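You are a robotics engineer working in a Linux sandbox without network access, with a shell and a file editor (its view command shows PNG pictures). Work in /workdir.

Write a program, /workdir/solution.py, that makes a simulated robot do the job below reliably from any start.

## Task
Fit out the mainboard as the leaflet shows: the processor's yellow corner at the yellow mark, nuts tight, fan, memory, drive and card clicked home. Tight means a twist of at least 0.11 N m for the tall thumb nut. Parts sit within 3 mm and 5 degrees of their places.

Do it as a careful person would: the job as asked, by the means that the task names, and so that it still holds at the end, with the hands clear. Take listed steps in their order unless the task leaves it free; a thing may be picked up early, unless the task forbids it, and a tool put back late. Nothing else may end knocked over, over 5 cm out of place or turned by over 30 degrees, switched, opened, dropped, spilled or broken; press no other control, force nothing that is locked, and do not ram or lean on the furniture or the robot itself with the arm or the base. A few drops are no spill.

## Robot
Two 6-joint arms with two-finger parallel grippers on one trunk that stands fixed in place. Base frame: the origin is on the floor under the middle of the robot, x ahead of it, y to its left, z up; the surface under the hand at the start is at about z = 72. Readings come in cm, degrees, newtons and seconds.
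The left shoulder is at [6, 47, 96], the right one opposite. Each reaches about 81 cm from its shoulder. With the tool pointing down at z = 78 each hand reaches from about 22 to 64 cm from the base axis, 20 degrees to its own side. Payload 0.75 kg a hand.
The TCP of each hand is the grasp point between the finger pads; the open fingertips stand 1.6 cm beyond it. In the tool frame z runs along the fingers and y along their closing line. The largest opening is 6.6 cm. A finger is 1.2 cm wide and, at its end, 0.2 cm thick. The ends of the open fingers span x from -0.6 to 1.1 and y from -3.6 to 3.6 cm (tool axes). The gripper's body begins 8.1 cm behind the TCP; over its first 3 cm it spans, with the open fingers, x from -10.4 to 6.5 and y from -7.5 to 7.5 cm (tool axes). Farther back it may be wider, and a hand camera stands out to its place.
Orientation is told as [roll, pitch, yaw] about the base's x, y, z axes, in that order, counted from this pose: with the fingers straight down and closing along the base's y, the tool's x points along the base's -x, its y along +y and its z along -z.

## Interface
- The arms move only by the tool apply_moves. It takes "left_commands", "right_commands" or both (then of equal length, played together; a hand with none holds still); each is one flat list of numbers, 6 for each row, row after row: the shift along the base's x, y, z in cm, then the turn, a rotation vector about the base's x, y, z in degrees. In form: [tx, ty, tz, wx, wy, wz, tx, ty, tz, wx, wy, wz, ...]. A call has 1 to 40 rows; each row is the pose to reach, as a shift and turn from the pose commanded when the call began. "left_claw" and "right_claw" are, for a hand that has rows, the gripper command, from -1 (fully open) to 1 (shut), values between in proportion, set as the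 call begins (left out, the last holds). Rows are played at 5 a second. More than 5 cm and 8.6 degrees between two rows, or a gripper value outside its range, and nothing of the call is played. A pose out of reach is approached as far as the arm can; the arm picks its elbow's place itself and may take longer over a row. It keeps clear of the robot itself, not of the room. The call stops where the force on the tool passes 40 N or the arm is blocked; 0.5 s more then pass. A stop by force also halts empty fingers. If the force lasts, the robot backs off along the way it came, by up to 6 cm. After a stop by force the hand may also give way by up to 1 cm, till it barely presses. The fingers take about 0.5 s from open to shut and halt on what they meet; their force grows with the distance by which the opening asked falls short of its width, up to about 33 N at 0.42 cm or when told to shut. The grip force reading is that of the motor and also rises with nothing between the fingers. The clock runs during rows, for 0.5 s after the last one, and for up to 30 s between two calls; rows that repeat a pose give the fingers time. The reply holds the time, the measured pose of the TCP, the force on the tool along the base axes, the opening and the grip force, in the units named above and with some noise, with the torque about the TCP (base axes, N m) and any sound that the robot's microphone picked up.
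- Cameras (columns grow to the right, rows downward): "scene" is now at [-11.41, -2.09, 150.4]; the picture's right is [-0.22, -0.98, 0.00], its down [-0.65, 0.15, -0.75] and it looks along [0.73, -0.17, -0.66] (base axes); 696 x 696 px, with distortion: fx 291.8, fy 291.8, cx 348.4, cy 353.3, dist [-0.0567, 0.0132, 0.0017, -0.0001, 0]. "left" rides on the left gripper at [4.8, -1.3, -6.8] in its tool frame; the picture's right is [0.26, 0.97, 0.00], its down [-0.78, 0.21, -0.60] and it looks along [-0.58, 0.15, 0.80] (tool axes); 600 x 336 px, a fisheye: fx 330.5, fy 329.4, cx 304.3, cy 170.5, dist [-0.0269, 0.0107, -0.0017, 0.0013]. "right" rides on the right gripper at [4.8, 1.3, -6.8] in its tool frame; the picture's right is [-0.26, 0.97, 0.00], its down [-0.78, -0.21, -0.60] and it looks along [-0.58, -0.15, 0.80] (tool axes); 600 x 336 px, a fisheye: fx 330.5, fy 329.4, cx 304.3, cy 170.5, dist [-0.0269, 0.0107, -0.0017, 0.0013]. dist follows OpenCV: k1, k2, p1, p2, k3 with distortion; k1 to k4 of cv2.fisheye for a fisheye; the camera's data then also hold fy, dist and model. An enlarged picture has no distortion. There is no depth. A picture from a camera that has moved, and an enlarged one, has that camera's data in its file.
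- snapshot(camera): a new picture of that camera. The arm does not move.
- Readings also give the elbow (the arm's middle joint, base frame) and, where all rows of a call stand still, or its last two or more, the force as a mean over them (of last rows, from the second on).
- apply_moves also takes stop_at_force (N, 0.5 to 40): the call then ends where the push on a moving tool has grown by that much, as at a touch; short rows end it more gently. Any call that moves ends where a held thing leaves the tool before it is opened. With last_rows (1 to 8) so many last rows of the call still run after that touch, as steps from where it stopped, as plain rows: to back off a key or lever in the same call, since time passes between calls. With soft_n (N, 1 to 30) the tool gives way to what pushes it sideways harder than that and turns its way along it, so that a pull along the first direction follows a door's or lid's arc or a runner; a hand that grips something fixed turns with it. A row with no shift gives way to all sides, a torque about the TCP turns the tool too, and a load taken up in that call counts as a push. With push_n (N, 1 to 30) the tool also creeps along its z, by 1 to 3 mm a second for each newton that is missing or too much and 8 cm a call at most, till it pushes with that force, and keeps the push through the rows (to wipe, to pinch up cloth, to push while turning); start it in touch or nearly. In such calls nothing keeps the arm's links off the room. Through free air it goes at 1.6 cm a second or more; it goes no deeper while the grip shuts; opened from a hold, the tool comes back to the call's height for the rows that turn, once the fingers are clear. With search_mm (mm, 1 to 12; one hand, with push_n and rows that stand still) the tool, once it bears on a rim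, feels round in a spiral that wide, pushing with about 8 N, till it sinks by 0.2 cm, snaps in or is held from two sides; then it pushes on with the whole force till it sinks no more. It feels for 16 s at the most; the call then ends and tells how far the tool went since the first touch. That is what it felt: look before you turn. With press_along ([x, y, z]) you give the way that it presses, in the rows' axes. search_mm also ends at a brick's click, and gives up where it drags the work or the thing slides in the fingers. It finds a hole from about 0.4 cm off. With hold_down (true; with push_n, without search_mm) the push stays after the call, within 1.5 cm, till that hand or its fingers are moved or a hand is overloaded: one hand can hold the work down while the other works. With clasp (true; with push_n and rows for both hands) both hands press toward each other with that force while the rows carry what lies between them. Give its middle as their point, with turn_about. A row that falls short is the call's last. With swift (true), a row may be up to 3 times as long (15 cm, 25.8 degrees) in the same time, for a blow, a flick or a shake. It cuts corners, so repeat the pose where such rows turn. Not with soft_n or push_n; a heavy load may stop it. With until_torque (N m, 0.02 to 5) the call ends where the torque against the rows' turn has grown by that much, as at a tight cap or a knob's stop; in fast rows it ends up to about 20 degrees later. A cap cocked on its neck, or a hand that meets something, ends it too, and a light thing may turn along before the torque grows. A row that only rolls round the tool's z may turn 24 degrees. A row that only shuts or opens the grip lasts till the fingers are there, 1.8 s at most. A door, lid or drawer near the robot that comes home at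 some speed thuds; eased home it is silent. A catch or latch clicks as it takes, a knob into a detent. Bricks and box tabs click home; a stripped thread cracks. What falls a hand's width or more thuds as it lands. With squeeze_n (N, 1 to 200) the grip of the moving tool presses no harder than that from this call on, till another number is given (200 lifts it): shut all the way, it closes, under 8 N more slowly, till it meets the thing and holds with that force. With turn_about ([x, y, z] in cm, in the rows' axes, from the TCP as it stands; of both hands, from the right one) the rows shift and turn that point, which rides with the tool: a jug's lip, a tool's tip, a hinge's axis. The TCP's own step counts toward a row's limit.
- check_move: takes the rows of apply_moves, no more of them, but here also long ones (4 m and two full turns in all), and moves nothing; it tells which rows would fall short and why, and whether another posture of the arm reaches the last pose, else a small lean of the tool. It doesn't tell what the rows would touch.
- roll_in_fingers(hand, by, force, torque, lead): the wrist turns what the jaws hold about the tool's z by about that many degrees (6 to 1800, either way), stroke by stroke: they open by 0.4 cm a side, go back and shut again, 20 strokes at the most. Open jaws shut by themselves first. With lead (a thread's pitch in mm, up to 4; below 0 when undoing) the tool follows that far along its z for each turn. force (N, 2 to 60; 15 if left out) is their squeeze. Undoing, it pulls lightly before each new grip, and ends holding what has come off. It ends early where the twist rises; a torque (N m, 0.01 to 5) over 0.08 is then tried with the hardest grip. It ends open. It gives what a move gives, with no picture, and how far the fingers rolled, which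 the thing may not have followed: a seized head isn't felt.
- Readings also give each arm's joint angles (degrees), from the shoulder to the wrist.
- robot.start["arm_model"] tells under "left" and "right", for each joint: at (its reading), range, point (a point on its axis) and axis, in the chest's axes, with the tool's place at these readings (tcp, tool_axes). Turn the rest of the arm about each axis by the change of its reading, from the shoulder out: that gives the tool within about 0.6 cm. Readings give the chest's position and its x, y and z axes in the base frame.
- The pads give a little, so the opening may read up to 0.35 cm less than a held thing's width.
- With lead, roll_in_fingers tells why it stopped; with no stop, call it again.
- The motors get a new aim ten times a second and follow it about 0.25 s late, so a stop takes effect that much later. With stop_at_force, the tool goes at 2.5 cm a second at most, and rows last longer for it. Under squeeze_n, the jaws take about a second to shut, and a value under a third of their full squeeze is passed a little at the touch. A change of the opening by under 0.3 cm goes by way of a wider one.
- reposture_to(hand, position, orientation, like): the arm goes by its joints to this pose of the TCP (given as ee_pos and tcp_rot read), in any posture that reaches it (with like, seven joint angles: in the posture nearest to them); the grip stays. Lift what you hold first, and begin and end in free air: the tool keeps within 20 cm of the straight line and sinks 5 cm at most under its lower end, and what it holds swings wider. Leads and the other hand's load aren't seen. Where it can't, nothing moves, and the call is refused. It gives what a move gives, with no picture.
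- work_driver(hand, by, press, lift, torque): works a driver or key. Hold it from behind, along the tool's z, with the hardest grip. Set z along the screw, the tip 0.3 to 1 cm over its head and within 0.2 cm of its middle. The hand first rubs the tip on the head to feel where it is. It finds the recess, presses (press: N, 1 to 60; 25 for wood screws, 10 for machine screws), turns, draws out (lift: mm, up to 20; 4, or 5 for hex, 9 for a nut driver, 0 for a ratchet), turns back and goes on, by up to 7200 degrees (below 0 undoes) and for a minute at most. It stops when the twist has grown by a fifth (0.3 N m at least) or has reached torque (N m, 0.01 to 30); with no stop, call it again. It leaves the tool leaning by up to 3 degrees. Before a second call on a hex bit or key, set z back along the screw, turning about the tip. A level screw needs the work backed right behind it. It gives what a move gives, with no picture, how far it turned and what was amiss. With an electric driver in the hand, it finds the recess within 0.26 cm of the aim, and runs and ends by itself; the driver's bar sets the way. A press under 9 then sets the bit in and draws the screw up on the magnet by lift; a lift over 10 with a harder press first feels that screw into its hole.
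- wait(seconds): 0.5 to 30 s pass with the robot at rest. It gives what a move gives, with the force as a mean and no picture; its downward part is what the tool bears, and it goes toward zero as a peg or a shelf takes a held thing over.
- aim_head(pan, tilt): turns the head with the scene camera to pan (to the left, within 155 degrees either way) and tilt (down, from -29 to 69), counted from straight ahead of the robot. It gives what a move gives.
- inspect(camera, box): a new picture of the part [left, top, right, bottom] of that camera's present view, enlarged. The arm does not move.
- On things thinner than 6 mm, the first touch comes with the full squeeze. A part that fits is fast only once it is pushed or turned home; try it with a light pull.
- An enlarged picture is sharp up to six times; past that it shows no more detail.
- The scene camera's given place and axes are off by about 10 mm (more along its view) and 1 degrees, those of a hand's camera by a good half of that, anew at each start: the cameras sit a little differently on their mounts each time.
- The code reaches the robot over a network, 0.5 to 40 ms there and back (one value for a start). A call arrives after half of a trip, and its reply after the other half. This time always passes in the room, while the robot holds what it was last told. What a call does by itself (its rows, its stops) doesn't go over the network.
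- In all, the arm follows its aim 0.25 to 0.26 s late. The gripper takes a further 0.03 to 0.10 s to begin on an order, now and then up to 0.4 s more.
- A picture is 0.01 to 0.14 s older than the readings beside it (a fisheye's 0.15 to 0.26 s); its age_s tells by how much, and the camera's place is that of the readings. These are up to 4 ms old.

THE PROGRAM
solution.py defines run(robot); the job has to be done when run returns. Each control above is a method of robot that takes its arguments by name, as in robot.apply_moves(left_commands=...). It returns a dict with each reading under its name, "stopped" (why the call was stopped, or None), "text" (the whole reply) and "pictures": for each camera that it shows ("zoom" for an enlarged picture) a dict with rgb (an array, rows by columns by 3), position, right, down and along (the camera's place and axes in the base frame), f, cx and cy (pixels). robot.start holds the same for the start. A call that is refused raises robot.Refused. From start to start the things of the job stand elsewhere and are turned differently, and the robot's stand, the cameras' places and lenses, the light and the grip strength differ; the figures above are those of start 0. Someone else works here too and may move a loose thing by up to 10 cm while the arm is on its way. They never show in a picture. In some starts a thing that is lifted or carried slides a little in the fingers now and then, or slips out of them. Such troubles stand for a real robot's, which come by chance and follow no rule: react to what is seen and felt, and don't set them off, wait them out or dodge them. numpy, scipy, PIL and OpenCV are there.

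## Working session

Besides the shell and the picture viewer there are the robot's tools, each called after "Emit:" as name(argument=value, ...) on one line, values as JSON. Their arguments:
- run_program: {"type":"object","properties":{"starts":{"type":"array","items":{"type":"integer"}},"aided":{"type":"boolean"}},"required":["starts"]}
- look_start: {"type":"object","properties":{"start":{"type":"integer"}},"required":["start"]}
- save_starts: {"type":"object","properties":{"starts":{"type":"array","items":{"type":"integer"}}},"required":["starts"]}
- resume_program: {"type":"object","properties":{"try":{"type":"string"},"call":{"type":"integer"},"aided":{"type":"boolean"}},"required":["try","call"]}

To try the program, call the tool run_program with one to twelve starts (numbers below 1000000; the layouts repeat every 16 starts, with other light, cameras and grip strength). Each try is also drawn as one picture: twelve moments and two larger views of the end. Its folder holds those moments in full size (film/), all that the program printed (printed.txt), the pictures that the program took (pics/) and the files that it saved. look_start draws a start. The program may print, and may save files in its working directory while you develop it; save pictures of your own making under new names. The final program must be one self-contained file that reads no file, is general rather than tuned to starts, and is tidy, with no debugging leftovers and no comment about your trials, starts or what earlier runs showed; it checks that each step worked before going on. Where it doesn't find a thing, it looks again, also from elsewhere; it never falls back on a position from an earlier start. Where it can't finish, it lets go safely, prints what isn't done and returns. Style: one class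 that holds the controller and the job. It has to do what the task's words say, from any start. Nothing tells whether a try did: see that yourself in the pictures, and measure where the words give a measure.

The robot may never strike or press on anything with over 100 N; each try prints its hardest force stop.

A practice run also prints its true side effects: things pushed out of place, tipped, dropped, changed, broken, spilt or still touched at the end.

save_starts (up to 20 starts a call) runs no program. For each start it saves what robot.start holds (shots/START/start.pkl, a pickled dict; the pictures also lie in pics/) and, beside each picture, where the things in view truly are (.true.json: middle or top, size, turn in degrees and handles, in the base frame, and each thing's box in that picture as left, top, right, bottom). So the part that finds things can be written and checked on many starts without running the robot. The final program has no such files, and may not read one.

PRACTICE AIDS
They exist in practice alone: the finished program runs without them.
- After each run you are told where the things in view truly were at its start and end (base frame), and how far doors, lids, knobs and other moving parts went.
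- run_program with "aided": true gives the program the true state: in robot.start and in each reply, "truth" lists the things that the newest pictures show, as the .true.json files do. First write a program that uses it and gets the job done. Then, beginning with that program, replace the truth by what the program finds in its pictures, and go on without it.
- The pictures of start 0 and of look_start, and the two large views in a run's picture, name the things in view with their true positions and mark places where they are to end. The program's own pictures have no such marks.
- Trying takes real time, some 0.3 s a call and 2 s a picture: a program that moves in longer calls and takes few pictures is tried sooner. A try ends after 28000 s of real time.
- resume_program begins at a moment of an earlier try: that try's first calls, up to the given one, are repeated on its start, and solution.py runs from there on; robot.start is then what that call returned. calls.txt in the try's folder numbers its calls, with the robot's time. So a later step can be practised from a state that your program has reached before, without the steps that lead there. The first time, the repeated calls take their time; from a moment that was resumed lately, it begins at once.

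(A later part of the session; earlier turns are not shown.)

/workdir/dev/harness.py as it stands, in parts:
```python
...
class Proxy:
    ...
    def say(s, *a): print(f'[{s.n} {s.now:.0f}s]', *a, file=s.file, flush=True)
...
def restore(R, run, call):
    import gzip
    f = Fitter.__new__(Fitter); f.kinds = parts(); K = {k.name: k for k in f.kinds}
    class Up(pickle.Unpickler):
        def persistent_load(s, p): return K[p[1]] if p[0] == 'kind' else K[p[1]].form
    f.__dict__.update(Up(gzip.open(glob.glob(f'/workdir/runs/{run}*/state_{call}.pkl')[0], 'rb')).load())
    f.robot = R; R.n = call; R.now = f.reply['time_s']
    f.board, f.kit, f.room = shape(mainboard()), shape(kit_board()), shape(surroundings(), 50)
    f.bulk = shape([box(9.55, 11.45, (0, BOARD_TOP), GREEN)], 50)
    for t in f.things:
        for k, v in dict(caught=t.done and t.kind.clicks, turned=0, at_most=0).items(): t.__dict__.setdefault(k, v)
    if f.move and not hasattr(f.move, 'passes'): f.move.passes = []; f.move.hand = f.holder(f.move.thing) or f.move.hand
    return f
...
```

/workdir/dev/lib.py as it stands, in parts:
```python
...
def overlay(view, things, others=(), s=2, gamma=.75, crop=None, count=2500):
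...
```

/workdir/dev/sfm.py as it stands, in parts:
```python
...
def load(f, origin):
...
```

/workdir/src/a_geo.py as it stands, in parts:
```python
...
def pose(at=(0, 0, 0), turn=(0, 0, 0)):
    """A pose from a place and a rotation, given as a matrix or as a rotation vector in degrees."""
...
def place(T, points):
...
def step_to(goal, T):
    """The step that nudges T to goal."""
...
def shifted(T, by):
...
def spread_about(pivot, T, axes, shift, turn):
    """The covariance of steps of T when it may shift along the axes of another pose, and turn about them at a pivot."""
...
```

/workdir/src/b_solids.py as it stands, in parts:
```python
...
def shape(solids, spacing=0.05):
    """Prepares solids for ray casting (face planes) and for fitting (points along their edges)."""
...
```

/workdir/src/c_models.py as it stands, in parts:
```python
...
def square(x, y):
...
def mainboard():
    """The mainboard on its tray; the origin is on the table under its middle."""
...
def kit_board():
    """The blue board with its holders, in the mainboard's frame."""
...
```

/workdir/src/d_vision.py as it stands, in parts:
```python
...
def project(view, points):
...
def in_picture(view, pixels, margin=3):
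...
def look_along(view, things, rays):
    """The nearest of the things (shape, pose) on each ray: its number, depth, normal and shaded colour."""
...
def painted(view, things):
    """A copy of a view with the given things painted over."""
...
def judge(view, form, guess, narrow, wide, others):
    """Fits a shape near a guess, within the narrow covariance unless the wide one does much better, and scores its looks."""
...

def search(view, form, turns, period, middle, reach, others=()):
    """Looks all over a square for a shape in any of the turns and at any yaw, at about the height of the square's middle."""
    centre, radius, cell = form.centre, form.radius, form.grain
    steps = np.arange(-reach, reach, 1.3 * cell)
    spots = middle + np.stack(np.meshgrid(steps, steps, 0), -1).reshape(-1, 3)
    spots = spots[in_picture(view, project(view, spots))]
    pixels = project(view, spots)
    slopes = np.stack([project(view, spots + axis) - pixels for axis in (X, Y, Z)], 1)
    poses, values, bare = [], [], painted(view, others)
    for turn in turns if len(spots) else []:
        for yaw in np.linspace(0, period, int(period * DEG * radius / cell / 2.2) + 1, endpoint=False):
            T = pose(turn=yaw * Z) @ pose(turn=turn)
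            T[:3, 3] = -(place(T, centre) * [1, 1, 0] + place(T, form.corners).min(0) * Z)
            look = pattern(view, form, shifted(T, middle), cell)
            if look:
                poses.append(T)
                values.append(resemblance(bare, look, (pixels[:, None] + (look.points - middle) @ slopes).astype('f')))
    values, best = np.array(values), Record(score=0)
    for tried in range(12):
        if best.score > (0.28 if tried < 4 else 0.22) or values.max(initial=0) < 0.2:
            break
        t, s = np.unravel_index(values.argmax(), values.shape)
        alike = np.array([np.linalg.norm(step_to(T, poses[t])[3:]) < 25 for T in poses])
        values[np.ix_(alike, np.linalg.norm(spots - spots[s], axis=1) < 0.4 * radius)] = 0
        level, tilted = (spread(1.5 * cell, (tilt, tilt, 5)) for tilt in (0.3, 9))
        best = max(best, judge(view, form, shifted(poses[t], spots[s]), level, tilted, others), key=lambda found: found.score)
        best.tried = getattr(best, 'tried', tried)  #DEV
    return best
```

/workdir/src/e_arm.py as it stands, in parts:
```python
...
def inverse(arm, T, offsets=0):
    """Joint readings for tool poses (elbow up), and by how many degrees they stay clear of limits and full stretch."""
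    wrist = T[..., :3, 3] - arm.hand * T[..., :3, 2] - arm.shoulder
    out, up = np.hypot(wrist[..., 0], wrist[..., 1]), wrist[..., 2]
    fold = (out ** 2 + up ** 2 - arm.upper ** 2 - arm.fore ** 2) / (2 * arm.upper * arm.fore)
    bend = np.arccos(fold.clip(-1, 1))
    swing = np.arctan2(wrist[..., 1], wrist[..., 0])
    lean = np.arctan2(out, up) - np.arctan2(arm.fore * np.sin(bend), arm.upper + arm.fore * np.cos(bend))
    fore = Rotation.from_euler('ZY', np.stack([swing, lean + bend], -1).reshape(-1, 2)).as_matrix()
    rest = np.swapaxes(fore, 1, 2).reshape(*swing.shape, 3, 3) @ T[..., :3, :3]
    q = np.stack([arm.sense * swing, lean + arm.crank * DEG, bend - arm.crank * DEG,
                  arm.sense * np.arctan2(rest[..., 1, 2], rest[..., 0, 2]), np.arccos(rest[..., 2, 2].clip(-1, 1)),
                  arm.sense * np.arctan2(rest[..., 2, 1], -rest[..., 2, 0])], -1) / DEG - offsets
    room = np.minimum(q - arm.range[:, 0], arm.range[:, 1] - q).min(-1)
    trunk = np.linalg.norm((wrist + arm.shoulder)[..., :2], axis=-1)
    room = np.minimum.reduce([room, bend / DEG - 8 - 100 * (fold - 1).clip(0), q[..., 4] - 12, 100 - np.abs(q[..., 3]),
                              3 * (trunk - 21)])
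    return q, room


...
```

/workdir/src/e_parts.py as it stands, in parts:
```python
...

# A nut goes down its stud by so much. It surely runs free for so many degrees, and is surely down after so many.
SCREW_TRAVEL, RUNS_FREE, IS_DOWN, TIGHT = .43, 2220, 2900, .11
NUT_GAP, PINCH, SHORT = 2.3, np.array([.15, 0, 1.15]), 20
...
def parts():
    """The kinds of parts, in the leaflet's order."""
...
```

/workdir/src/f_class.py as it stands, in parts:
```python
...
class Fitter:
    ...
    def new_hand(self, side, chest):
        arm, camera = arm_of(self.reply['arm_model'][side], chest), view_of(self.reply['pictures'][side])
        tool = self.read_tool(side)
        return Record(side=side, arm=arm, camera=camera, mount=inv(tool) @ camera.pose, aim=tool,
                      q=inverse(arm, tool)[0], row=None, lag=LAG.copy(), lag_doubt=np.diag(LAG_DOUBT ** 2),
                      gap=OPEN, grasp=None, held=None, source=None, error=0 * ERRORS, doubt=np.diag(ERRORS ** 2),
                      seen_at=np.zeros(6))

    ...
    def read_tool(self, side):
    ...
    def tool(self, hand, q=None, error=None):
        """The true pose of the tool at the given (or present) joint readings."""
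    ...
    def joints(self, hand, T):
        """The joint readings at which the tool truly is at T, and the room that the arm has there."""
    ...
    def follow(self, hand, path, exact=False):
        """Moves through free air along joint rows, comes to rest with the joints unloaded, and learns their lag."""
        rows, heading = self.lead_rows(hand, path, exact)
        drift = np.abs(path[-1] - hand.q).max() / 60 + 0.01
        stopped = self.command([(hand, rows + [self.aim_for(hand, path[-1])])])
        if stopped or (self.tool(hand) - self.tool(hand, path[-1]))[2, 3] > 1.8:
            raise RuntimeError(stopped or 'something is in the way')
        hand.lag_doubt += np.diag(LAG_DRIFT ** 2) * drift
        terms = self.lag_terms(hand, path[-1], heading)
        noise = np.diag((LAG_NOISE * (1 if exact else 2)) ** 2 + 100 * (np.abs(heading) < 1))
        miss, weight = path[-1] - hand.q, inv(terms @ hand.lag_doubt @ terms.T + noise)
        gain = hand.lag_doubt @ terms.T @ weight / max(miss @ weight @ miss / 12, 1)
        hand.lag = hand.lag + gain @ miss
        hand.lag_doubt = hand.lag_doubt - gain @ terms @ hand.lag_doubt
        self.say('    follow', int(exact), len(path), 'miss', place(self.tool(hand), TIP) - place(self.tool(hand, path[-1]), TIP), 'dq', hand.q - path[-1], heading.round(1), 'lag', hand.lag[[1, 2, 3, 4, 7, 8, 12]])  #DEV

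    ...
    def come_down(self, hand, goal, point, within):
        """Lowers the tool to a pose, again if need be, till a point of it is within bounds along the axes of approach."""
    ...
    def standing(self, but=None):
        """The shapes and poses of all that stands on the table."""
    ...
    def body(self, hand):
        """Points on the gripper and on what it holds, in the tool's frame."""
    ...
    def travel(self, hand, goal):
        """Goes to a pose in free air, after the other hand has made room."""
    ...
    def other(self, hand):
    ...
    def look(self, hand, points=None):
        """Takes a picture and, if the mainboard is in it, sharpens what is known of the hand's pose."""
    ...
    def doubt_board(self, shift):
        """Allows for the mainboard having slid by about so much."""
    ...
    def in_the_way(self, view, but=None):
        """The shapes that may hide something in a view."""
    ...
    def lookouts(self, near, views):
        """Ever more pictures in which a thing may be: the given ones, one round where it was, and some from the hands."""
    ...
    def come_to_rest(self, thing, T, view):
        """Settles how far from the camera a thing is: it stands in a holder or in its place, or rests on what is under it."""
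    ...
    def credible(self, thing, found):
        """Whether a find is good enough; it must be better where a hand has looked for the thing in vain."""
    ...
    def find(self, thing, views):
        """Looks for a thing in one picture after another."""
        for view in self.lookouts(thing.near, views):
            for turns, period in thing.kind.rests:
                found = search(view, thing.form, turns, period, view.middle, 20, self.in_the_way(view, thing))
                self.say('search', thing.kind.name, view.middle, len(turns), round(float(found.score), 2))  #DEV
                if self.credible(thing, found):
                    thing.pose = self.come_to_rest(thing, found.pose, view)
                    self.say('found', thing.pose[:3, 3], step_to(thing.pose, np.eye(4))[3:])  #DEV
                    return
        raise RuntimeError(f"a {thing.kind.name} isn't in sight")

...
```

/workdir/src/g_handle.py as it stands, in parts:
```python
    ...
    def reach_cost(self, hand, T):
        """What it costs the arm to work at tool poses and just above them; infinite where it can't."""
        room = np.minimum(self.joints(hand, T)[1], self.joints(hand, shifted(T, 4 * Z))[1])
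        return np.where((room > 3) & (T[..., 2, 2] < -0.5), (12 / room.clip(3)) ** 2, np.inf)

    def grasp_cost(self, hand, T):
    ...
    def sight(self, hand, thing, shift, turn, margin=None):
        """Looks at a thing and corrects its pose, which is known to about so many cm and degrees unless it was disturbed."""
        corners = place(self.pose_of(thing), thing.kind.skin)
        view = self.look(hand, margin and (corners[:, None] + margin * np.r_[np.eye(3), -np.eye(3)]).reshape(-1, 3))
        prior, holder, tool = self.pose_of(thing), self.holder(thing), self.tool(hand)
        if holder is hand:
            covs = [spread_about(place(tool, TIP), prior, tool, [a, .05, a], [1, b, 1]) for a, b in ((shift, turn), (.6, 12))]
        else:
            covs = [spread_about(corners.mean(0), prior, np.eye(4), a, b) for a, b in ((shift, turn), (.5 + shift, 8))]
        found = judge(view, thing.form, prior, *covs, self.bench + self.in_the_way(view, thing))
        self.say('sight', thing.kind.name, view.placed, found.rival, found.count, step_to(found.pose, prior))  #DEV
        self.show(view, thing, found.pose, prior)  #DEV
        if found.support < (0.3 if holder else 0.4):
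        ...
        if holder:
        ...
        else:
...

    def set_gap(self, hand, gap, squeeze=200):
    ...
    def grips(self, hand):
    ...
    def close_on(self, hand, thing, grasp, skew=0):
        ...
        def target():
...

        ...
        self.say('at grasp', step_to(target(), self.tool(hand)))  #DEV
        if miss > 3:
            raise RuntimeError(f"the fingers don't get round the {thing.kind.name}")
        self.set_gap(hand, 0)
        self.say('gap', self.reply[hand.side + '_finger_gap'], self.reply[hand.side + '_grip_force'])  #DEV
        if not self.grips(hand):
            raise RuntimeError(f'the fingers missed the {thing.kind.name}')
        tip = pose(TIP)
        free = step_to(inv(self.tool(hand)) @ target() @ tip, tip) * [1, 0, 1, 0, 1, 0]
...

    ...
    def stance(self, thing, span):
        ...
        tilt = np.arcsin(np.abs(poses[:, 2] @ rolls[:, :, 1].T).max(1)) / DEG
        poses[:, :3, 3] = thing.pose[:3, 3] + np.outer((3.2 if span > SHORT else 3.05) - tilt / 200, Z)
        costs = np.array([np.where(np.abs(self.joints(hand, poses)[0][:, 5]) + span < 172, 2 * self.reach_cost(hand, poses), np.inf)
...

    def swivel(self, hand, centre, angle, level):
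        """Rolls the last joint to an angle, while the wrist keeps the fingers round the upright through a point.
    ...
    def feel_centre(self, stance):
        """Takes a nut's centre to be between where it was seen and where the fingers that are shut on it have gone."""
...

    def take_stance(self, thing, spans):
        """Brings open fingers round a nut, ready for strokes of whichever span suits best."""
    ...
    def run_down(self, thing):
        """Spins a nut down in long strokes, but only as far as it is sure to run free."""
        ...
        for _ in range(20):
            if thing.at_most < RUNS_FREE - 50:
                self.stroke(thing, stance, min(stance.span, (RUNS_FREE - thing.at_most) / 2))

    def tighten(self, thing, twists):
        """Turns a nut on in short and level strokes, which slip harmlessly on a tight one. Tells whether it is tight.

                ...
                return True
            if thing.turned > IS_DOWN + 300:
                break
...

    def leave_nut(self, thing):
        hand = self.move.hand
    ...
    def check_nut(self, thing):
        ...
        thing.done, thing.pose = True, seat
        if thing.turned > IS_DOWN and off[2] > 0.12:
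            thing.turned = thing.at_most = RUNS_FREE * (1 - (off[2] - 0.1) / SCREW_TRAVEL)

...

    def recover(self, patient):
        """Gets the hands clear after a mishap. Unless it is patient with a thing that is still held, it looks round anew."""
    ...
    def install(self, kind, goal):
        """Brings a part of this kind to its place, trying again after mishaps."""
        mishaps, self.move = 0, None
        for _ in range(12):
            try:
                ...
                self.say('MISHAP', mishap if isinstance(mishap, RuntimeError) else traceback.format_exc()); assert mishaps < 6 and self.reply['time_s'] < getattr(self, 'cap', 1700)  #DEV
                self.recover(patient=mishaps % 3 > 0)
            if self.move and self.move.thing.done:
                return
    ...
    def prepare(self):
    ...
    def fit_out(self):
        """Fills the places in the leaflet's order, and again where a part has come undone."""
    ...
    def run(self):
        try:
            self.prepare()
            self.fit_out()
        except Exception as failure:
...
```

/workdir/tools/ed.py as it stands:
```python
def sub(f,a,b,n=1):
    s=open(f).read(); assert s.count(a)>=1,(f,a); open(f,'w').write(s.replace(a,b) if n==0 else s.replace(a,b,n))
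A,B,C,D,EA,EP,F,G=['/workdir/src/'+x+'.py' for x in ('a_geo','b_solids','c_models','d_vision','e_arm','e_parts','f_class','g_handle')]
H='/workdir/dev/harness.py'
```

```bash
cd /workdir; cat > /tmp/e1.py <<'P'
exec(open('/workdir/tools/ed.py').read())
# --- reach
sub(EA,'''by how many degrees they stay clear of limits and full stretch."""''','''by how many degrees they stay clear of limits, full stretch and the body."""''')
sub(EA,'''    room = np.minimum.reduce([room, bend / DEG - 8 - 100 * (fold - 1).clip(0), q[..., 4] - 12, 100 - np.abs(q[..., 3]),
                              3 * (trunk - 21)])''','''    x, y, z = np.moveaxis(T[..., :3, :] @ [-.7, 0, -7, 1] - arm.shoulder, -1, 0)
    beam, column = np.hypot(x, (z + 21).clip(0)), np.hypot(np.hypot(x, y), (z + 14).clip(0))
    room = np.minimum.reduce([room, bend / DEG - 8 - 100 * (fold - 1).clip(0), q[..., 4] - 12, 100 - np.abs(q[..., 3]),
                              3 * (trunk - 21), 3 * (beam - 19.5), 3 * (column - 18.5)])''')
sub(F,'''                      seen_at=np.zeros(6))''','''                      seen_at=np.zeros(6), shunned=[])''')
sub(F,'''        if stopped or (self.tool(hand) - self.tool(hand, path[-1]))[2, 3] > 1.8:
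''','''        if stopped or (self.tool(hand) - self.tool(hand, path[-1]))[2, 3] > 1.8:
            hand.shunned.append(self.tool(hand, path[-1]))
''')
sub(G,'''        """What it costs the arm to work at tool poses and just above them; infinite where it can't."""
        room = np.minimum(self.joints(hand, T)[1], self.joints(hand, shifted(T, 4 * Z))[1])
        return np.where((room > 3) & (T[..., 2, 2] < -0.5), (12 / room.clip(3)) ** 2, np.inf)
''','''        """What it costs the arm to work at tool poses and just above them; more near where it has failed, infinite where it can't."""
        room = np.minimum(self.joints(hand, T)[1], self.joints(hand, shifted(T, 4 * Z))[1])
        failures = sum(np.exp(-((T - bad) ** 2 @ [8, 8, 8, .05]).sum(-1)) for bad in hand.shunned)
        return np.where((room > 3) & (T[..., 2, 2] < -0.5), (12 / room.clip(3)) ** 2 + 5 * failures, np.inf)
''')
sub(G,'''        if miss > 3:
            raise RuntimeError(f"the fingers don't get round the {thing.kind.name}")
        self.set_gap(hand, 0)
        self.say('gap', self.reply[hand.side + '_finger_gap'], self.reply[hand.side + '_grip_force'])  #DEV
        if not self.grips(hand):
            raise RuntimeError(f'the fingers missed the {thing.kind.name}')
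''','''        if miss < 3:
            self.set_gap(hand, 0)
        self.say('gap', self.reply[hand.side + '_finger_gap'], self.reply[hand.side + '_grip_force'])  #DEV
        if hand.gap or not self.grips(hand):
            hand.shunned.append(target())
            raise RuntimeError(f'the fingers missed the {thing.kind.name}' if miss < 3 else f"the fingers don't get round the {thing.kind.name}")
''')
sub(G,'''        mishaps, self.move = 0, None
''','''        mishaps, self.move, self.left.shunned, self.right.shunned = 0, None, [], []
''')
sub(H,'''    for t in f.things:
        for k, v in dict(caught''','''    for h in f.hands: h.__dict__.setdefault('shunned', [])
    for t in f.things:
        for k, v in dict(caught''')

# --- screwing
sub(EP,'''# A nut goes down its stud by so much. It surely runs free for so many degrees, and is surely down after so many.
SCREW_TRAVEL, RUNS_FREE, IS_DOWN, TIGHT = .43, 2220, 2900, .11''','''# A nut goes down its stud by so much. After so many degrees it is in the thread, is still free, and is surely down.
SCREW_TRAVEL, IS_STARTED, RUNS_FREE, IS_DOWN, TIGHT = .43, 140, 2180, 2900, .11''')
s=open(G).read()
a=s.index('    def take_stance(self'); b=s.index('    def leave_nut(self')
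s=s[:a]+'''    def take_stance(self, thing):
        """Brings open fingers round a nut, ready for strokes of whichever span suits best."""
        spans = (161, 60, 40, 28) if thing.at_most < RUNS_FREE - 200 else (SHORT,)
        stance = min((self.stance(thing, span) for span in spans), key=lambda stance: stance.cost)
        if np.isinf(stance.cost):
            raise RuntimeError('no hand can turn the nut')
        hand = self.move.hand = stance.hand
        hand.gap, hand.grasp = NUT_GAP, Record(gap=NUT_GAP)
        stance.centre = stance.seen = place(stance.pose, PINCH)
        rolls = np.linspace(SHORT - stance.span, stance.span - SHORT, 57)
        roll = min(rolls, key=lambda roll: abs((stance.pose @ pose(turn=roll * Z))[2, 1]) + abs(roll) / 2000)
        start = stance.pose @ pose(PINCH, roll * Z) @ pose(-PINCH)
        self.travel(hand, shifted(start, 2.5 * Z))
        self.look(hand, stance.centre + [(x, y, -3) for x, y in square(5, 5)])
        self.come_down(hand, start, PINCH, (.2, .2, .25))
        stance.level, stance.flat, stance.middle = True, hand.q[5], hand.q[5] - hand.arm.sense * roll
        return stance

    def stroke(self, thing, stance, half):
        """Turns a nut by twice so many degrees, counts how far a free one has followed, and gives the twist at the end.

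        Short strokes are level and firm, and the first ones bear down. In long ones the fingers tilt, so they hold lightly."""
        hand, level = stance.hand, half < SHORT
        hand.gap, middle = NUT_GAP, stance.flat if level else stance.middle
        if level != stance.level:
            self.swivel(hand, stance.centre, stance.flat, stance.level)
        stance.level = level
        self.swivel(hand, stance.centre, middle - hand.arm.sense * half, level)
        astray = stance.centre - place(self.tool(hand), PINCH)
        if np.linalg.norm(astray) > 0.35:
            self.come_down(hand, shifted(self.tool(hand), astray), PINCH, (.2, .2, .25))
        self.set_gap(hand, 0, 200 if level else 12)
        self.feel_centre(stance)
        before, sunk = self.tool(hand), place(self.tool(hand), PINCH)[2] - 0.15
        thing.at_most += 2 * half
        self.swivel(hand, np.r_[stance.centre[:2], sunk] if thing.turned < IS_STARTED else stance.centre,
                    middle + hand.arm.sense * half, level)
        more = np.angle(complex(*before[:2, 1]) / complex(*self.tool(hand)[:2, 1]) / np.exp(2j * half * DEG), deg=True)
        thing.turned, thing.at_most = thing.turned + 2 * half + more, thing.at_most + more
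        self.doubt_board(0.03)
        torque = -self.read_tool(hand.side)[:3, 2] @ self.reply[hand.side + '_wrist_torque']
        twist = (torque - ROLL_FRICTION) / np.cos(stance.lean * DEG)
        self.say('stroke', round(2 * half), round(thing.turned), 'twist', round(twist, 3), 'astray', astray, place(self.tool(hand), PINCH) - stance.centre, stance.centre - stance.seen, 'tilt', round(self.tool(hand)[2, 1] / DEG), self.reply[hand.side + '_finger_gap'], self.reply[hand.side + '_grip_force'], self.nut_truth(thing))  #DEV
        self.feel_centre(stance)
        return twist

    def turn_nut(self, thing, twists):
        """Starts a nut, spins it down as far as it runs free, and goes on till the fingers slip on it. Tells whether it is tight.

        A leaning hand may pry, and read more twist than it gives; so it goes on till the nut must be down."""
        stance = self.take_stance(thing)
        doubt = 0.03 + 0.22 * np.sin(stance.lean * DEG)
        for _ in range(30):
            half = min(stance.span, (RUNS_FREE - thing.at_most) / 2)
            twist = self.stroke(thing, stance, half if half > SHORT and thing.turned > IS_STARTED else SHORT - 1)
            if stance.level and thing.at_most > RUNS_FREE:
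                twists.append(twist - doubt * (thing.turned < IS_DOWN))
            if max(twists[:-3], default=0) > TIGHT:
                return True
            if thing.turned > IS_DOWN + 500:
                break
        return False

'''+s[b:]
open(G,'w').write(s)
sub(G,'''                if thing.at_most < RUNS_FREE - 50:
                    self.run_down(thing)
                else:
                    tight = self.tighten(thing, twists)
''','''                tight = self.turn_nut(thing, twists)
''')
sub(G,'IS_DOWN + 300','IS_DOWN + 500',0)
sub(G,'''        if thing.turned > IS_DOWN and off[2] > 0.12:
            thing.turned = thing.at_most = RUNS_FREE * (1 - (off[2] - 0.1) / SCREW_TRAVEL)''','''        if thing.turned > IS_DOWN and off[2] > 0.25:
            thing.turned = thing.at_most = RUNS_FREE * max(1 - off[2] / SCREW_TRAVEL, 0)''')
sub(G,'(3.2 if span > SHORT else 3.05) - tilt / 200','3.1 - tilt / 200')
P
python /tmp/e1.py; export OMP_NUM_THREADS=1 OPENBLAS_NUM_THREADS=1; python - <<'P'
exec(open('/workdir/dev/harness.py').read())
log=pickle.load(open('/workdir/runs/045_start60/log.pkl','rb'))
for i in (222,228,230,232,242):
    r=log[i][2]; print(i,log[i][0],[t for t in r.get('truth',[]) if t['name']=='graphics card'])
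P
grep -v "    follow" runs/045_start60/log.txt | sed -n 306,316p | cut -c1-200; ls runs/045_start60/ | grep -c view; ls runs/045_start60/pics | sed -n '1,200p' | tr '\n' ' '
```

```text
222 reposture_to [{'name': 'graphics card', 'centre': [36.0, -26.0, 76.7], 'size': [15.0, 1.8, 7.0], 'yaw': -98.0, 'tilt': 90, 'foot_top_z': [75.7, 77.8]}]
228 inspect [{'name': 'graphics card', 'centre': [36.0, -26.0, 76.7], 'size': [15.0, 1.8, 7.0], 'yaw': -98.0, 'tilt': 90, 'foot_top_z': [75.7, 77.8]}]
230 snapshot [{'name': 'graphics card', 'centre': [36.0, -26.0, 76.7], 'size': [15.0, 1.8, 7.0], 'yaw': -98.0, 'tilt': 90, 'foot_top_z': [75.7, 77.8]}]
232 inspect [{'name': 'graphics card', 'centre': [36.0, -26.0, 76.7], 'size': [15.0, 1.8, 7.0], 'yaw': -98.0, 'tilt': 90, 'foot_top_z': [75.7, 77.8]}]
242 inspect [{'name': 'graphics card', 'centre': [36.8, -26.3, 76.7], 'size': [15.0, 1.8, 7.0], 'yaw': -91.0, 'tilt': 90, 'foot_top_z': [75.7, 77.8]}]
[229 460s] check drive 0.41
[229 460s] search card [-3.   0.   1.2] 1 0.0
[229 460s] search card [-3.   0.   1.2] 2 0.35
[229 460s] found [-7.45 -7.16  5.36] [122.26  -9.13 124.45]
[229 460s] PLAN card right 10.5 pitch 5 0 skew 0.0 True [(1.55, np.int64(25), np.float64(-1.6))]
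[231 473s] learn 0.73 5049 [-0.04  0.06 -0.05  0.15  0.14  0.1 ]
[231 473s] sight card True [(0.68, 0.1), (0.68, 0.1)] 474 [-0.09 -0.67  0.75  0.34  0.89  0.09]
[233 476s] learn 0.78 7678 [ 0.09 -0.01  0.01  0.   -0.11 -0.24]
[233 476s] sight card True [(0.68, 0.11), (0.68, 0.11)] 624 [-0.01 -0.09 -0.03  0.37  0.26 -0.01]
[234 479s] at grasp [ 0.    0.08  0.   -0.04  0.21 -0.22]
[235 480s] gap 0.02 20.4
35
000_left.json 000_left.png 000_right.json 000_right.png 000_scene.json 000_scene.png 005_scene.json 005_scene.png 006_zoom.json 006_zoom.png 007_zoom.json 007_zoom.png 008_zoom.json 008_zoom.png 009_right.json 009_right.png 012_right.json 012_right.png 013_right.json 013_right.png 016_right.json 016_right.png 017_left.json 017_left.png 022_left.json 022_left.png 023_left.json 023_left.png 026_left.json 026_left.png 030_right.json 030_right.png 033_zoom.json 033_zoom.png 045_zoom.json 045_zoom.png 046_zoom.json 046_zoom.png 047_zoom.json 047_zoom.png 050_right.json 050_right.png 052_zoom.json 052_zoom.png 064_zoom.json 064_zoom.png 065_zoom.json 065_zoom.png 066_zoom.json 066_zoom.png 069_right.json 069_right.png 077_zoom.json 077_zoom.png 078_zoom.json 078_zoom.png 079_zoom.json 079_zoom.png 086_zoom.json 086_zoom.png 087_zoom.json 087_zoom.png 088_zoom.json 088_zoom.png 095_zoom.json 095_zoom.png 096_zoom.json 096_zoom.png 097_zoom.json 097_zoom.png 104_zoom.json 104_zoom.png 105_zoom.json 105_zoom.png 106_zoom.json 106_zoom.png 109_right.json 109_right.png 111_zoom.json 111_zoom.png 115_zoom.json 115_zoom.png 124_zoom.json 124_zoom.png 125_zoom.json 125_zoom.png 126_zoom.json 126_zoom.png 129_right.json 129_right.png 131_zoom.json 131_zoom.png 142_zoom.json 142_zoom.png 143_zoom.json 143_zoom.png 144_zoom.json 144_zoom.png 147_right.json 147_right.png 149_zoom.json 149_zoom.png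 153_zoom.json 153_zoom.png 156_zoom.json 156_zoom.png 158_zoom.json 158_zoom.png 163_zoom.json 163_zoom.png 166_right.json 166_right.png 170_zoom.json 170_zoom.png 176_zoom.json 176_zoom.png 189_zoom.json 189_zoom.png 190_zoom.json 190_zoom.png 191_zoom.json 191_zoom.png 193_right.json 193_right.png 195_zoom.json 195_zoom.png 200_zoom.json 200_zoom.png 220_zoom.json 220_zoom.png 221_zoom.json 221_zoom.png 222_zoom.json 222_zoom.png 225_right.json 225_right.png 227_zoom.json 227_zoom.png 239_zoom.json 239_zoom.png 240_zoom.json 240_zoom.png 241_zoom.json 241_zoom.png 244_right.json 244_right.png 246_zoom.json 246_zoom.png 250_zoom.json 250_zoom.png 258_zoom.json 258_zoom.png 259_zoom.json 259_zoom.png 260_zoom.json 260_zoom.png 263_right.json 263_right.png 265_zoom.json 265_zoom.png 273_zoom.json 273_zoom.png 274_zoom.json 274_zoom.png 275_zoom.json 275_zoom.png 277_right.json 277_right.png 280_zoom.json 280_zoom.png 288_zoom.json 288_zoom.png 289_zoom.json 289_zoom.png 290_zoom.json 290_zoom.png 292_right.json 292_right.png 294_zoom.json 294_zoom.png 303_zoom.json 303_zoom.png 304_zoom.json 304_zoom.png 305_zoom.json 305_zoom.png 307_right.json 307_right.png 309_zoom.json 309_zoom.png 323_zoom.json 323_zoom.png 324_zoom.json 324_zoom.png 325_zoom.json 325_zoom.png 
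```

```bash
cd /workdir; export OMP_NUM_THREADS=1 OPENBLAS_NUM_THREADS=1; grep -n "^def card" -A14 src/c_models.py; cat > dev/t72.py <<'P'
exec(open('/workdir/dev/harness.py').read())
K={k.name:k for k in parts()}
def loadview(run,n):
    v,name,T,prior,others,hands=pickle.load(open(f'/workdir/runs/{run}/view_{n:04d}.pkl','rb'))
    v.rgb=cv2.imdecode(v.rgb,1).astype('f'); return v,name,T,prior,[(K[a].form,b) for a,b in others if b is not None],hands
if __name__=='__main__':
    out=[]
    for n in (231,233):
        v,name,T,prior,others,hands=loadview('045_start60',n)
        print(prior.round(2)); print(T.round(2))
        ims=[v.rgb[...,::-1].astype(np.uint8)]+[overlay(v,[(K[name].form,X_)],[],s=1,count=600) for X_ in (prior,T)]
        out.append(np.hstack([cv2.resize(i,(660,int(660*i.shape[0]/i.shape[1]))) for i in ims]))
    cv2.imwrite('view/a.png',np.vstack(out))
P
python dev/t72.py
```

```text
104:def card():
105-    """The graphics card: the origin is under the middle of its contacts, the bracket at +y, the fan toward -x."""
106-    rotor = [disc(2, (0, .01), (25, 25, 25, 0)), disc(.675, (0, .02), (130, 140, 155, 0))]
107-    return [box(.08, (-7.08, 7.9), (.65, 6.15), (42, 46, 42, 1)), box(.08, 4.25, (0, .65), (120, 95, 35, 0)),
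108-            box((-1.46, -.08), (-6.6, 5.1), (1.27, 5.92), SLATE), box((-1.215, -.4), (-5.74, 4.12), (5.92, 5.93), ORANGE),
109-            box((-1.57, .18), (7.9, 8), (.4, 7), METAL), box((-.73, -.08), (6.68, 7.9), (2.79, 4), METAL),
110-            *moved(rotor, (-1.46, -1.19, 3.5), -90 * Y)]
111-
112-
113-def fingers(gap):
114-    """Both fingers, in the tool's frame."""
115-    tip = [(x, y, 1.5) for x in (-.14, .86) for y in (0, .17)]
116-    wedge = np.array(tip + [(x, y, -4) for x in (-2.15, 1.94) for y in (.57, 2.66)])
117-    root = box((-2.3, 1.93), (.61, 2.72), (-8.1, -4), BLACK)[0]
118-    bulge = place(pose((1.64, 0, -5), -90 * X), disc(1.09, (.61, 2.72), BLACK, 12)[0])
[[-0.02 -0.14  0.99 -7.45]
 [-0.01 -0.99 -0.14 -7.16]
 [ 1.   -0.01  0.02  5.36]
 [ 0.    0.    0.    1.  ]]
[[-0.   -0.14  0.99 -7.54]
 [-0.01 -0.99 -0.14 -7.84]
 [ 1.   -0.01  0.    6.11]
 [ 0.    0.    0.    1.  ]]
[[-0.   -0.14  0.99 -7.54]
 [-0.01 -0.99 -0.14 -7.84]
 [ 1.   -0.01  0.    6.11]
 [ 0.    0.    0.    1.  ]]
[[ 0.   -0.14  0.99 -7.55]
 [-0.02 -0.99 -0.14 -7.93]
 [ 1.   -0.02 -0.    6.08]
 [ 0.    0.    0.    1.  ]]
```

View /workdir/view/a.png

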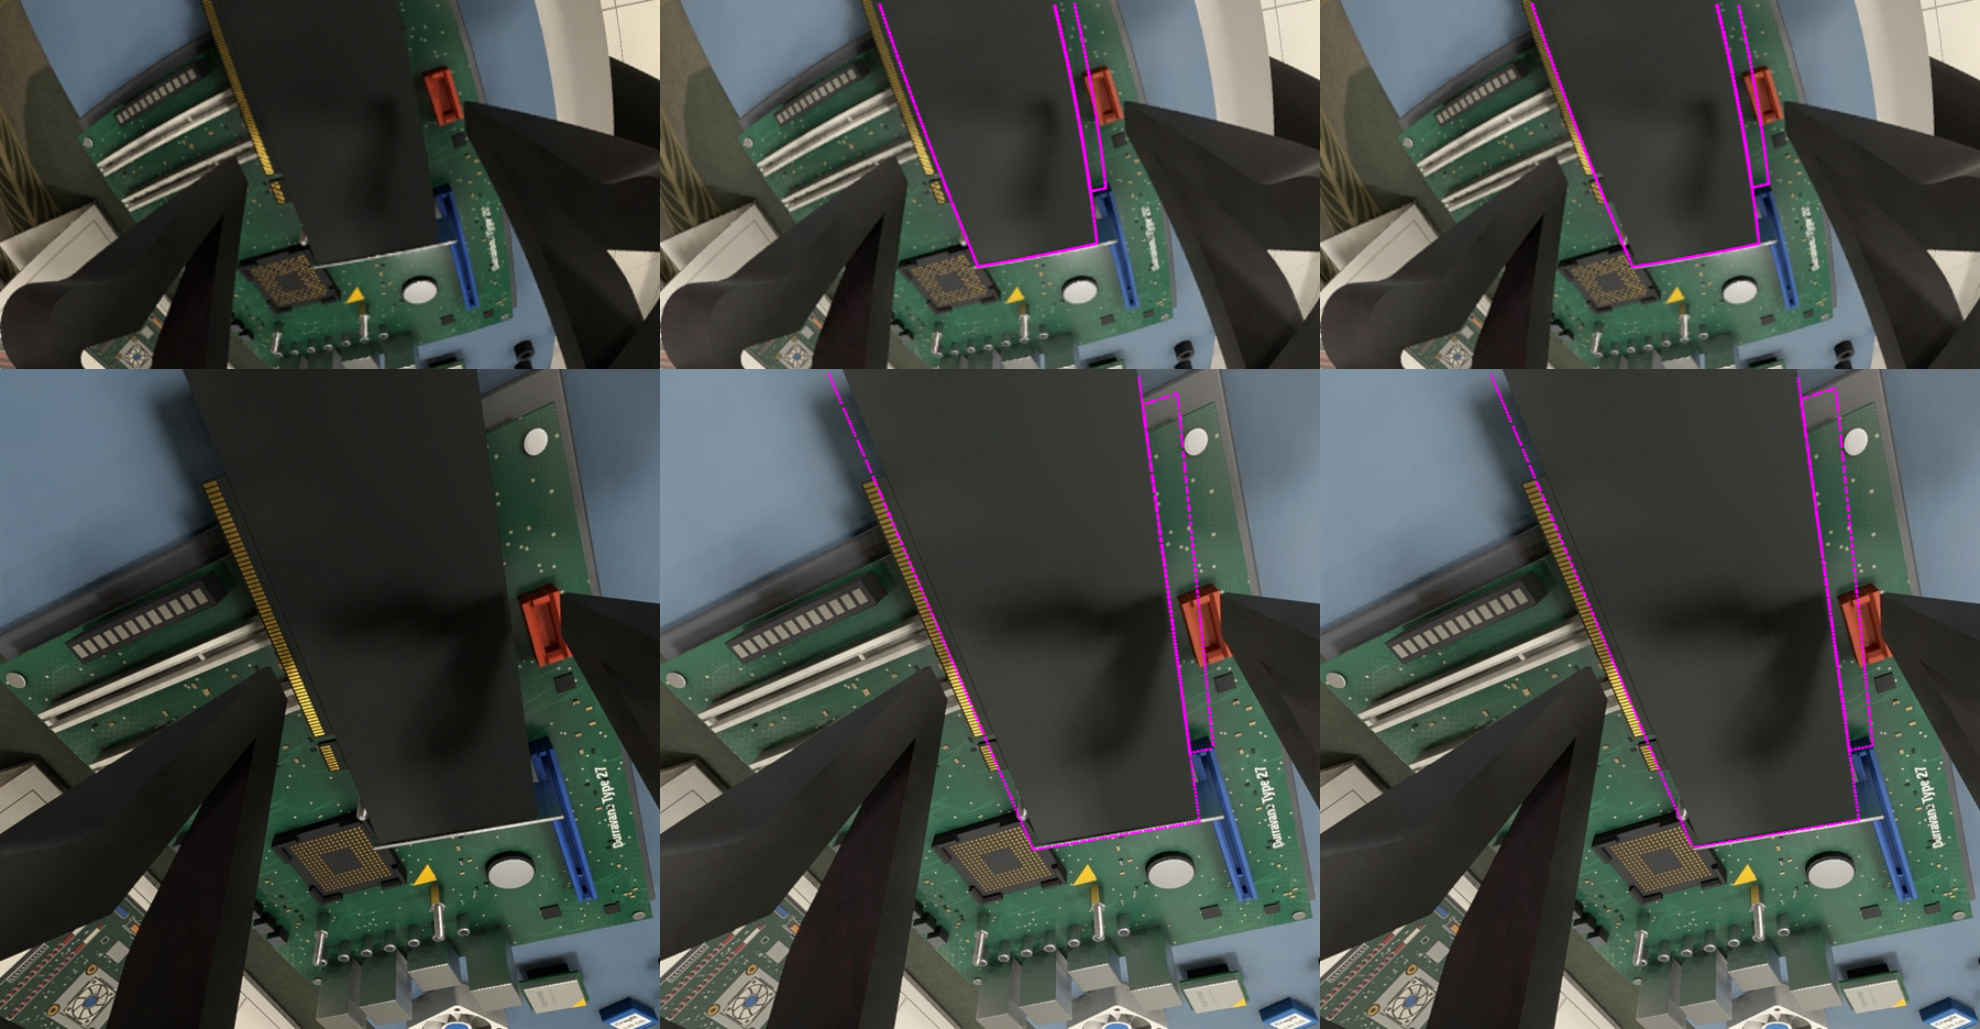

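```bash
cd /workdir; export OMP_NUM_THREADS=1 OPENBLAS_NUM_THREADS=1; cat > dev/t73.py <<'P'
exec(open('/workdir/dev/t72.py').read().split("if __name__")[0])
import sys
board,kit=shape(mainboard()),shape(kit_board())
n_=0
for p in sorted(glob.glob('/workdir/runs/04[35]*/view_*.pkl')):
    run=p.split('/')[-2]; n=int(p[-8:-4])
    v,name,T,prior,others,hands=loadview(run,n)
    if name not in ('card','stick','drive','nut') or prior is None or prior[2,2]>.9 or any(h[2] for h in hands) or v.model!='fisheye' or prior[2,3]>8: continue
    form=K[name].form; oth=[(board,np.eye(4)),(kit,np.eye(4))]+others+[v.jaws]
    res=[]; t=time.time()
    for ax in (0*X,X,Y,Z):
        g=prior@pose(form.centre,180*ax)@pose(-form.centre)
        c=place(g,form.centre)
        f=judge(v,form,g,*[spread_about(c,g,np.eye(4),a,b) for a,b in ((.5,4),(1,8))],oth)
        res.append(f'{f.support:.2f}/{f.fit:.2f}/{f.score:.2f}')
    print(run,n,name,res,round(time.time()-t,1),flush=True)
P
timeout 500 python dev/t73.py
```

```text
Traceback (most recent call last):
  File "/workdir/dev/t73.py", line 14, in <module>
    f=judge(v,form,g,*[spread_about(c,g,np.eye(4),a,b) for a,b in ((.5,4),(1,8))],oth)
  File "/workdir/src/d_vision.py", line 253, in judge
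    finds = [fit(view, form, guess, cov, others) for cov in (narrow, wide)]
             ~~~^^^^^^^^^^^^^^^^^^^^^^^^^^^^^^^^
  File "/workdir/src/d_vision.py", line 161, in fit
    edges = outline(view, form, prior, others, count=150)
  File "/workdir/src/d_vision.py", line 77, in outline
    met = look_along(view, [(form, T), *others], np.r_[rays, rays + aside, rays - aside])
  File "/workdir/src/d_vision.py", line 52, in look_along
    for k, (form, T) in enumerate(things):
           ^^^^^^^^^
TypeError: cannot unpack non-iterable NoneType object
```

```bash
cd /workdir; export OMP_NUM_THREADS=1 OPENBLAS_NUM_THREADS=1; sed -i 's/+others+\[v.jaws\]/+others+[(shape(fingers(hands[0][1])),hands[0][0])]/' dev/t73.py; timeout 500 python dev/t73.py
```

```text
043_start49 638 nut ['0.56/0.54/0.15', '0.62/0.62/0.22', '0.53/0.54/0.24', '0.54/0.54/0.13'] 1.1
043_start49 655 nut ['0.67/0.68/0.25', '0.47/0.46/0.09', '0.45/0.44/0.09', '0.66/0.67/0.25'] 1.2
045_start48 419 nut ['0.68/0.70/0.27', '0.41/0.41/0.09', '0.39/0.38/0.08', '0.69/0.71/0.28'] 1.4
045_start50 80 stick ['0.78/0.77/0.18', '0.43/0.42/0.01', '0.44/0.43/0.01', '0.64/0.64/0.05'] 3.0
045_start50 143 drive ['0.77/0.77/0.36', '0.77/0.75/0.33', '0.77/0.75/0.33', '0.77/0.77/0.35'] 1.9
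045_start50 159 drive ['0.71/0.70/0.37', '0.76/0.72/0.35', '0.77/0.75/0.37', '0.73/0.72/0.37'] 2.0
045_start50 161 drive ['0.72/0.72/0.34', '0.78/0.77/0.39', '0.78/0.77/0.39', '0.72/0.72/0.32'] 1.8
045_start50 195 card ['0.68/0.69/0.18', '0.63/0.62/0.13', '0.33/0.28/0.07', '0.33/0.27/0.05'] 3.1
045_start50 213 card ['0.67/0.66/0.12', '0.65/0.65/0.09', '0.39/0.38/0.03', '0.37/0.37/0.06'] 2.9
045_start50 235 card ['0.66/0.63/0.14', '0.66/0.64/0.11', '0.33/0.29/0.04', '0.43/0.39/0.06'] 3.2
045_start50 237 card ['0.65/0.68/0.15', '0.67/0.67/0.10', '0.38/0.33/0.06', '0.48/0.45/0.07'] 3.0
045_start60 55 stick ['0.86/0.87/0.26', '0.54/0.50/0.03', '0.57/0.55/0.02', '0.67/0.65/0.04'] 2.6
045_start60 124 drive ['0.65/0.65/0.30', '0.70/0.65/0.25', '0.69/0.65/0.25', '0.65/0.65/0.30'] 1.7
045_start60 141 drive ['0.84/0.83/0.34', '0.71/0.71/0.23', '0.71/0.71/0.23', '0.84/0.83/0.34'] 1.7
045_start60 166 drive ['0.84/0.83/0.37', '0.81/0.79/0.28', '0.66/0.66/0.18', '0.85/0.84/0.37'] 1.7
045_start60 231 card ['0.67/0.69/0.10', '0.71/0.68/0.14', '0.38/0.37/0.06', '0.38/0.35/0.04'] 3.1
045_start60 245 card ['0.69/0.70/0.08', '0.75/0.73/0.15', '0.44/0.43/0.07', '0.38/0.34/0.05'] 3.1
045_start60 259 card ['0.64/0.64/0.07', '0.72/0.73/0.10', '0.25/0.29/0.02', '0.31/0.27/0.04'] 3.1
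045_start60 273 card ['0.66/0.66/0.07', '0.77/0.75/0.12', '0.39/0.40/0.03', '0.39/0.36/0.04'] 3.1
```

```bash
cd /workdir; cat > /tmp/e2.py <<'P'
exec(open('/workdir/tools/ed.py').read())
sub(G,'''        """Looks at a thing and corrects its pose, which is known to about so many cm and degrees unless it was disturbed."""
''','''        """Looks at a thing and corrects its pose, which is known to about so many cm and degrees unless it was disturbed.

        A lying thing that is seen as a whole may also turn out to lie the other way round."""
''')
sub(G,'''        if holder is hand:
            covs = [spread_about(place(tool, TIP), prior, tool, [a, .05, a], [1, b, 1]) for a, b in ((shift, turn), (.6, 12))]
        else:
            covs = [spread_about(corners.mean(0), prior, np.eye(4), a, b) for a, b in ((shift, turn), (.5 + shift, 8))]
        found = judge(view, thing.form, prior, *covs, self.bench + self.in_the_way(view, thing))
''','''        flips = [pose(thing.form.centre, 180 * axis) @ pose(-thing.form.centre) for axis in (X, Y, Z)]
        finds = []
        for guess in [prior] + [prior @ flip for flip in flips if not holder and not margin and prior[2, 2] < 0.8]:
            if holder is hand:
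                covs = [spread_about(place(tool, TIP), guess, tool, [a, .05, a], [1, b, 1]) for a, b in ((shift, turn), (.6, 12))]
            else:
                covs = [spread_about(corners.mean(0), guess, np.eye(4), a, b) for a, b in ((shift, turn), (.5 + shift, 8))]
            finds.append(judge(view, thing.form, guess, *covs, self.bench + self.in_the_way(view, thing)))
        found = max(finds, key=lambda found: found.score * (1.25 if found is finds[0] else found.support > 0.95 * finds[0].support))
''')
sub(D,'''def search(view, form, turns, period, middle, reach, others=()):
    """Looks all over a square for a shape in any of the turns and at any yaw, at about the height of the square's middle."""
''','''def search(view, form, turns, period, middle, reach, others=(), under=()):
    """Looks all over a square for a shape in any of the turns and at any yaw.

    It is at about the height of the square's middle, or else on top of the things that are given as under it."""
''')
sub(D,'''    spots = spots[in_picture(view, project(view, spots))]
''','''    spots, eye = spots[in_picture(view, project(view, spots))], view.pose[:3, 3]
    if under:
        depth = look_along(view, under, spots - eye).depth
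        spots = eye + ((spots - eye) * depth.clip(0, 1)[:, None])[depth < 0.995]
''')
sub(D,'''painted(view, others)
    for turn in turns''','''painted(view, [other for other in others if not under or other[0] is form])
    for turn in turns''')
sub(F,'''        """Looks for a thing in one picture after another."""
        for view in self.lookouts(thing.near, views):
            for turns, period in thing.kind.rests:
                found = search(view, thing.form, turns, period, view.middle, 20, self.in_the_way(view, thing))
                self.say('search', thing.kind.name, view.middle, len(turns), round(float(found.score), 2))  #DEV
                if self.credible(thing, found):
                    thing.pose = self.come_to_rest(thing, found.pose, view)
                    self.say('found', thing.pose[:3, 3], step_to(thing.pose, np.eye(4))[3:])  #DEV
                    return
''','''        """Looks for a thing in one picture after another; once things have been carried about, also on top of the others."""
        for view in self.lookouts(thing.near, views):
            best, others = Record(score=0), self.in_the_way(view, thing)
            for turns, period in thing.kind.rests:
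                for under in [[], self.standing(thing)] if self.move else [[]]:
                    if not self.credible(thing, best) or self.move and best.score < 0.25:
                        found = search(view, thing.form, turns, period, view.middle, 20, others, under)
                        self.say('search', thing.kind.name, view.middle, len(turns), len(under), round(float(found.score), 2))  #DEV
                        best = max(best, found, key=lambda found: found.score * self.credible(thing, found))
            if best.score:
                thing.pose = self.come_to_rest(thing, best.pose, view)
                self.say('found', thing.pose[:3, 3], step_to(thing.pose, np.eye(4))[3:])  #DEV
                return
''')
sub(G,'''                self.recover(patient=mishaps % 3 > 0)
''','''                self.insist(self.recover, mishaps % 3 > 0)
''')
sub(G,'''    def recover(self, patient):''','''    def insist(self, step, *arguments):
        """Takes a step, and takes it once more if it fails."""
        try:
            step(*arguments)
        except Exception as mishap:
            print(f'Trying again: {mishap}')
            self.say('AGAIN', mishap if isinstance(mishap, RuntimeError) else traceback.format_exc())  #DEV
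            step(*arguments)

    def recover(self, patient):''')
sub(G,'''            self.prepare()
            self.fit_out()''','''            self.insist(self.prepare)
            self.fit_out()''')
P
python /tmp/e2.py; grep -v "    follow" runs/045_start63/log.txt | grep -n "MISHAP\|search nut\|checkpoint\|SKIP" | cut -c1-160 | head -40; cat dev/t28.py
```

```text
12:[7 6s] search nut [-3.  29.   1.2] 1 0.46
14:[7 6s] search nut [-3.  29.   1.2] 1 0.45
16:[7 6s] search nut [-3.  29.   1.2] 1 0.33
18:[7 6s] search nut [-3.  29.   1.2] 1 0.0
19:[7 6s] search nut [-3.  29.   1.2] 1 0.24
31:[20 58s] checkpoint processor
38:[29 77s] MISHAP DRILL
64:[49 117s] checkpoint lined
73:[56 126s] checkpoint heatsink
85:[72 161s] checkpoint lined
99:[83 181s] checkpoint nut
111:[98 213s] checkpoint lined
120:[105 222s] checkpoint screw
130:[120 251s] MISHAP the hand was stopped
134:[125 257s] MISHAP the nut isn't where it was
146:[131 264s] search nut [-3.   0.   1.2] 1 0.0
147:[131 264s] search nut [-3.   0.   1.2] 1 0.0
148:[131 264s] search nut [-3.   0.   1.2] 8 0.0
149:[131 264s] search nut [-3.  29.   1.2] 1 0.0
150:[131 264s] search nut [-3.  29.   1.2] 1 0.0
151:[131 264s] search nut [-3.  29.   1.2] 8 0.0
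152:[131 264s] search nut [ -3.  -29.    1.2] 1 0.0
153:[131 264s] search nut [ -3.  -29.    1.2] 1 0.0
154:[131 264s] search nut [ -3.  -29.    1.2] 8 0.0
155:[132 264s] search nut [5.6 5.3 1.2] 1 0.0
156:[132 264s] search nut [5.6 5.3 1.2] 1 0.0
157:[132 264s] search nut [5.6 5.3 1.2] 8 0.0
159:[134 328s] search nut [5.6 5.3 1.2] 1 0.0
160:[134 328s] search nut [5.6 5.3 1.2] 1 0.0
161:[134 328s] search nut [5.6 5.3 1.2] 8 0.0
163:[137 364s] search nut [-9.   0.   1.2] 1 0.0
164:[137 364s] search nut [-9.   0.   1.2] 1 0.0
165:[137 364s] search nut [-9.   0.   1.2] 8 0.0
166:[140 398s] search nut [-9.  29.   1.2] 1 0.0
167:[140 398s] search nut [-9.  29.   1.2] 1 0.0
168:[140 398s] search nut [-9.  29.   1.2] 8 0.0
169:[143 428s] search nut [ -9.  -29.    1.2] 1 0.0
170:[143 428s] search nut [ -9.  -29.    1.2] 1 0.0
171:[143 428s] search nut [ -9.  -29.    1.2] 8 0.0
172:[143 428s] SKIPPED nut RuntimeError("a nut isn't in sight")
# the survey on stored pictures, then plans
exec(open('/workdir/dev/fake.py').read().split("if __name__")[0])
os.makedirs('/tmp/fake',exist_ok=True); os.chdir('/tmp/fake')
def pic(f): c=json.load(open(f[:-4]+'.json')); c['rgb']=cv2.imread(f)[...,::-1]; return c
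for k in map(int,sys.argv[1:]):
    d=glob.glob(f'/workdir/runs/02[78]_start{k}')[0]; R=Fake(k%16); Zs=sorted(glob.glob(d+'/pics/*zoom.png'))
    R.snapshot=lambda camera: dict(pictures={'scene':pic(sorted(glob.glob(d+'/pics/*scene.png'))[-1])})
    R.inspect=lambda camera,box: dict(pictures={'zoom':pic(Zs.pop(0))})
    f=Fitter(Proxy(R)); log=[]; f.say=lambda *a: log.append(a); t0=time.time()
    b=[t for t in truth_of(k) if t['name']=='test mainboard'][0]['centre']; s=''
    try: f.survey(f.find_board())
    except Exception as e: s+=repr(e)+str(log[-3:])
    sc=[a[-1] for a in log if a[0]=='search']
    for t in f.things:
        if t.pose is None: continue
        C=np.array([np.array(x['centre'])-[b[0],b[1],72] for x in truth_of(k) if KIND.get(x['name'])==t.kind.name]); e=C-place(t.pose,t.form.centre); e=e[np.linalg.norm(e,axis=1).argmin()]
        if np.linalg.norm(e)>.25: s+=f' {t.kind.name} {e}'
    print(k,f'{log[0][1]:.2f}',step_to(inv(f.base),pose((b[0],b[1],72)))[[0,1,5]],sc,s,round(time.time()-t0),flush=True)
    pickle.dump([t.pose for t in f.things],open(f'/workdir/dev/found_{k%16}.pkl','wb'))
```

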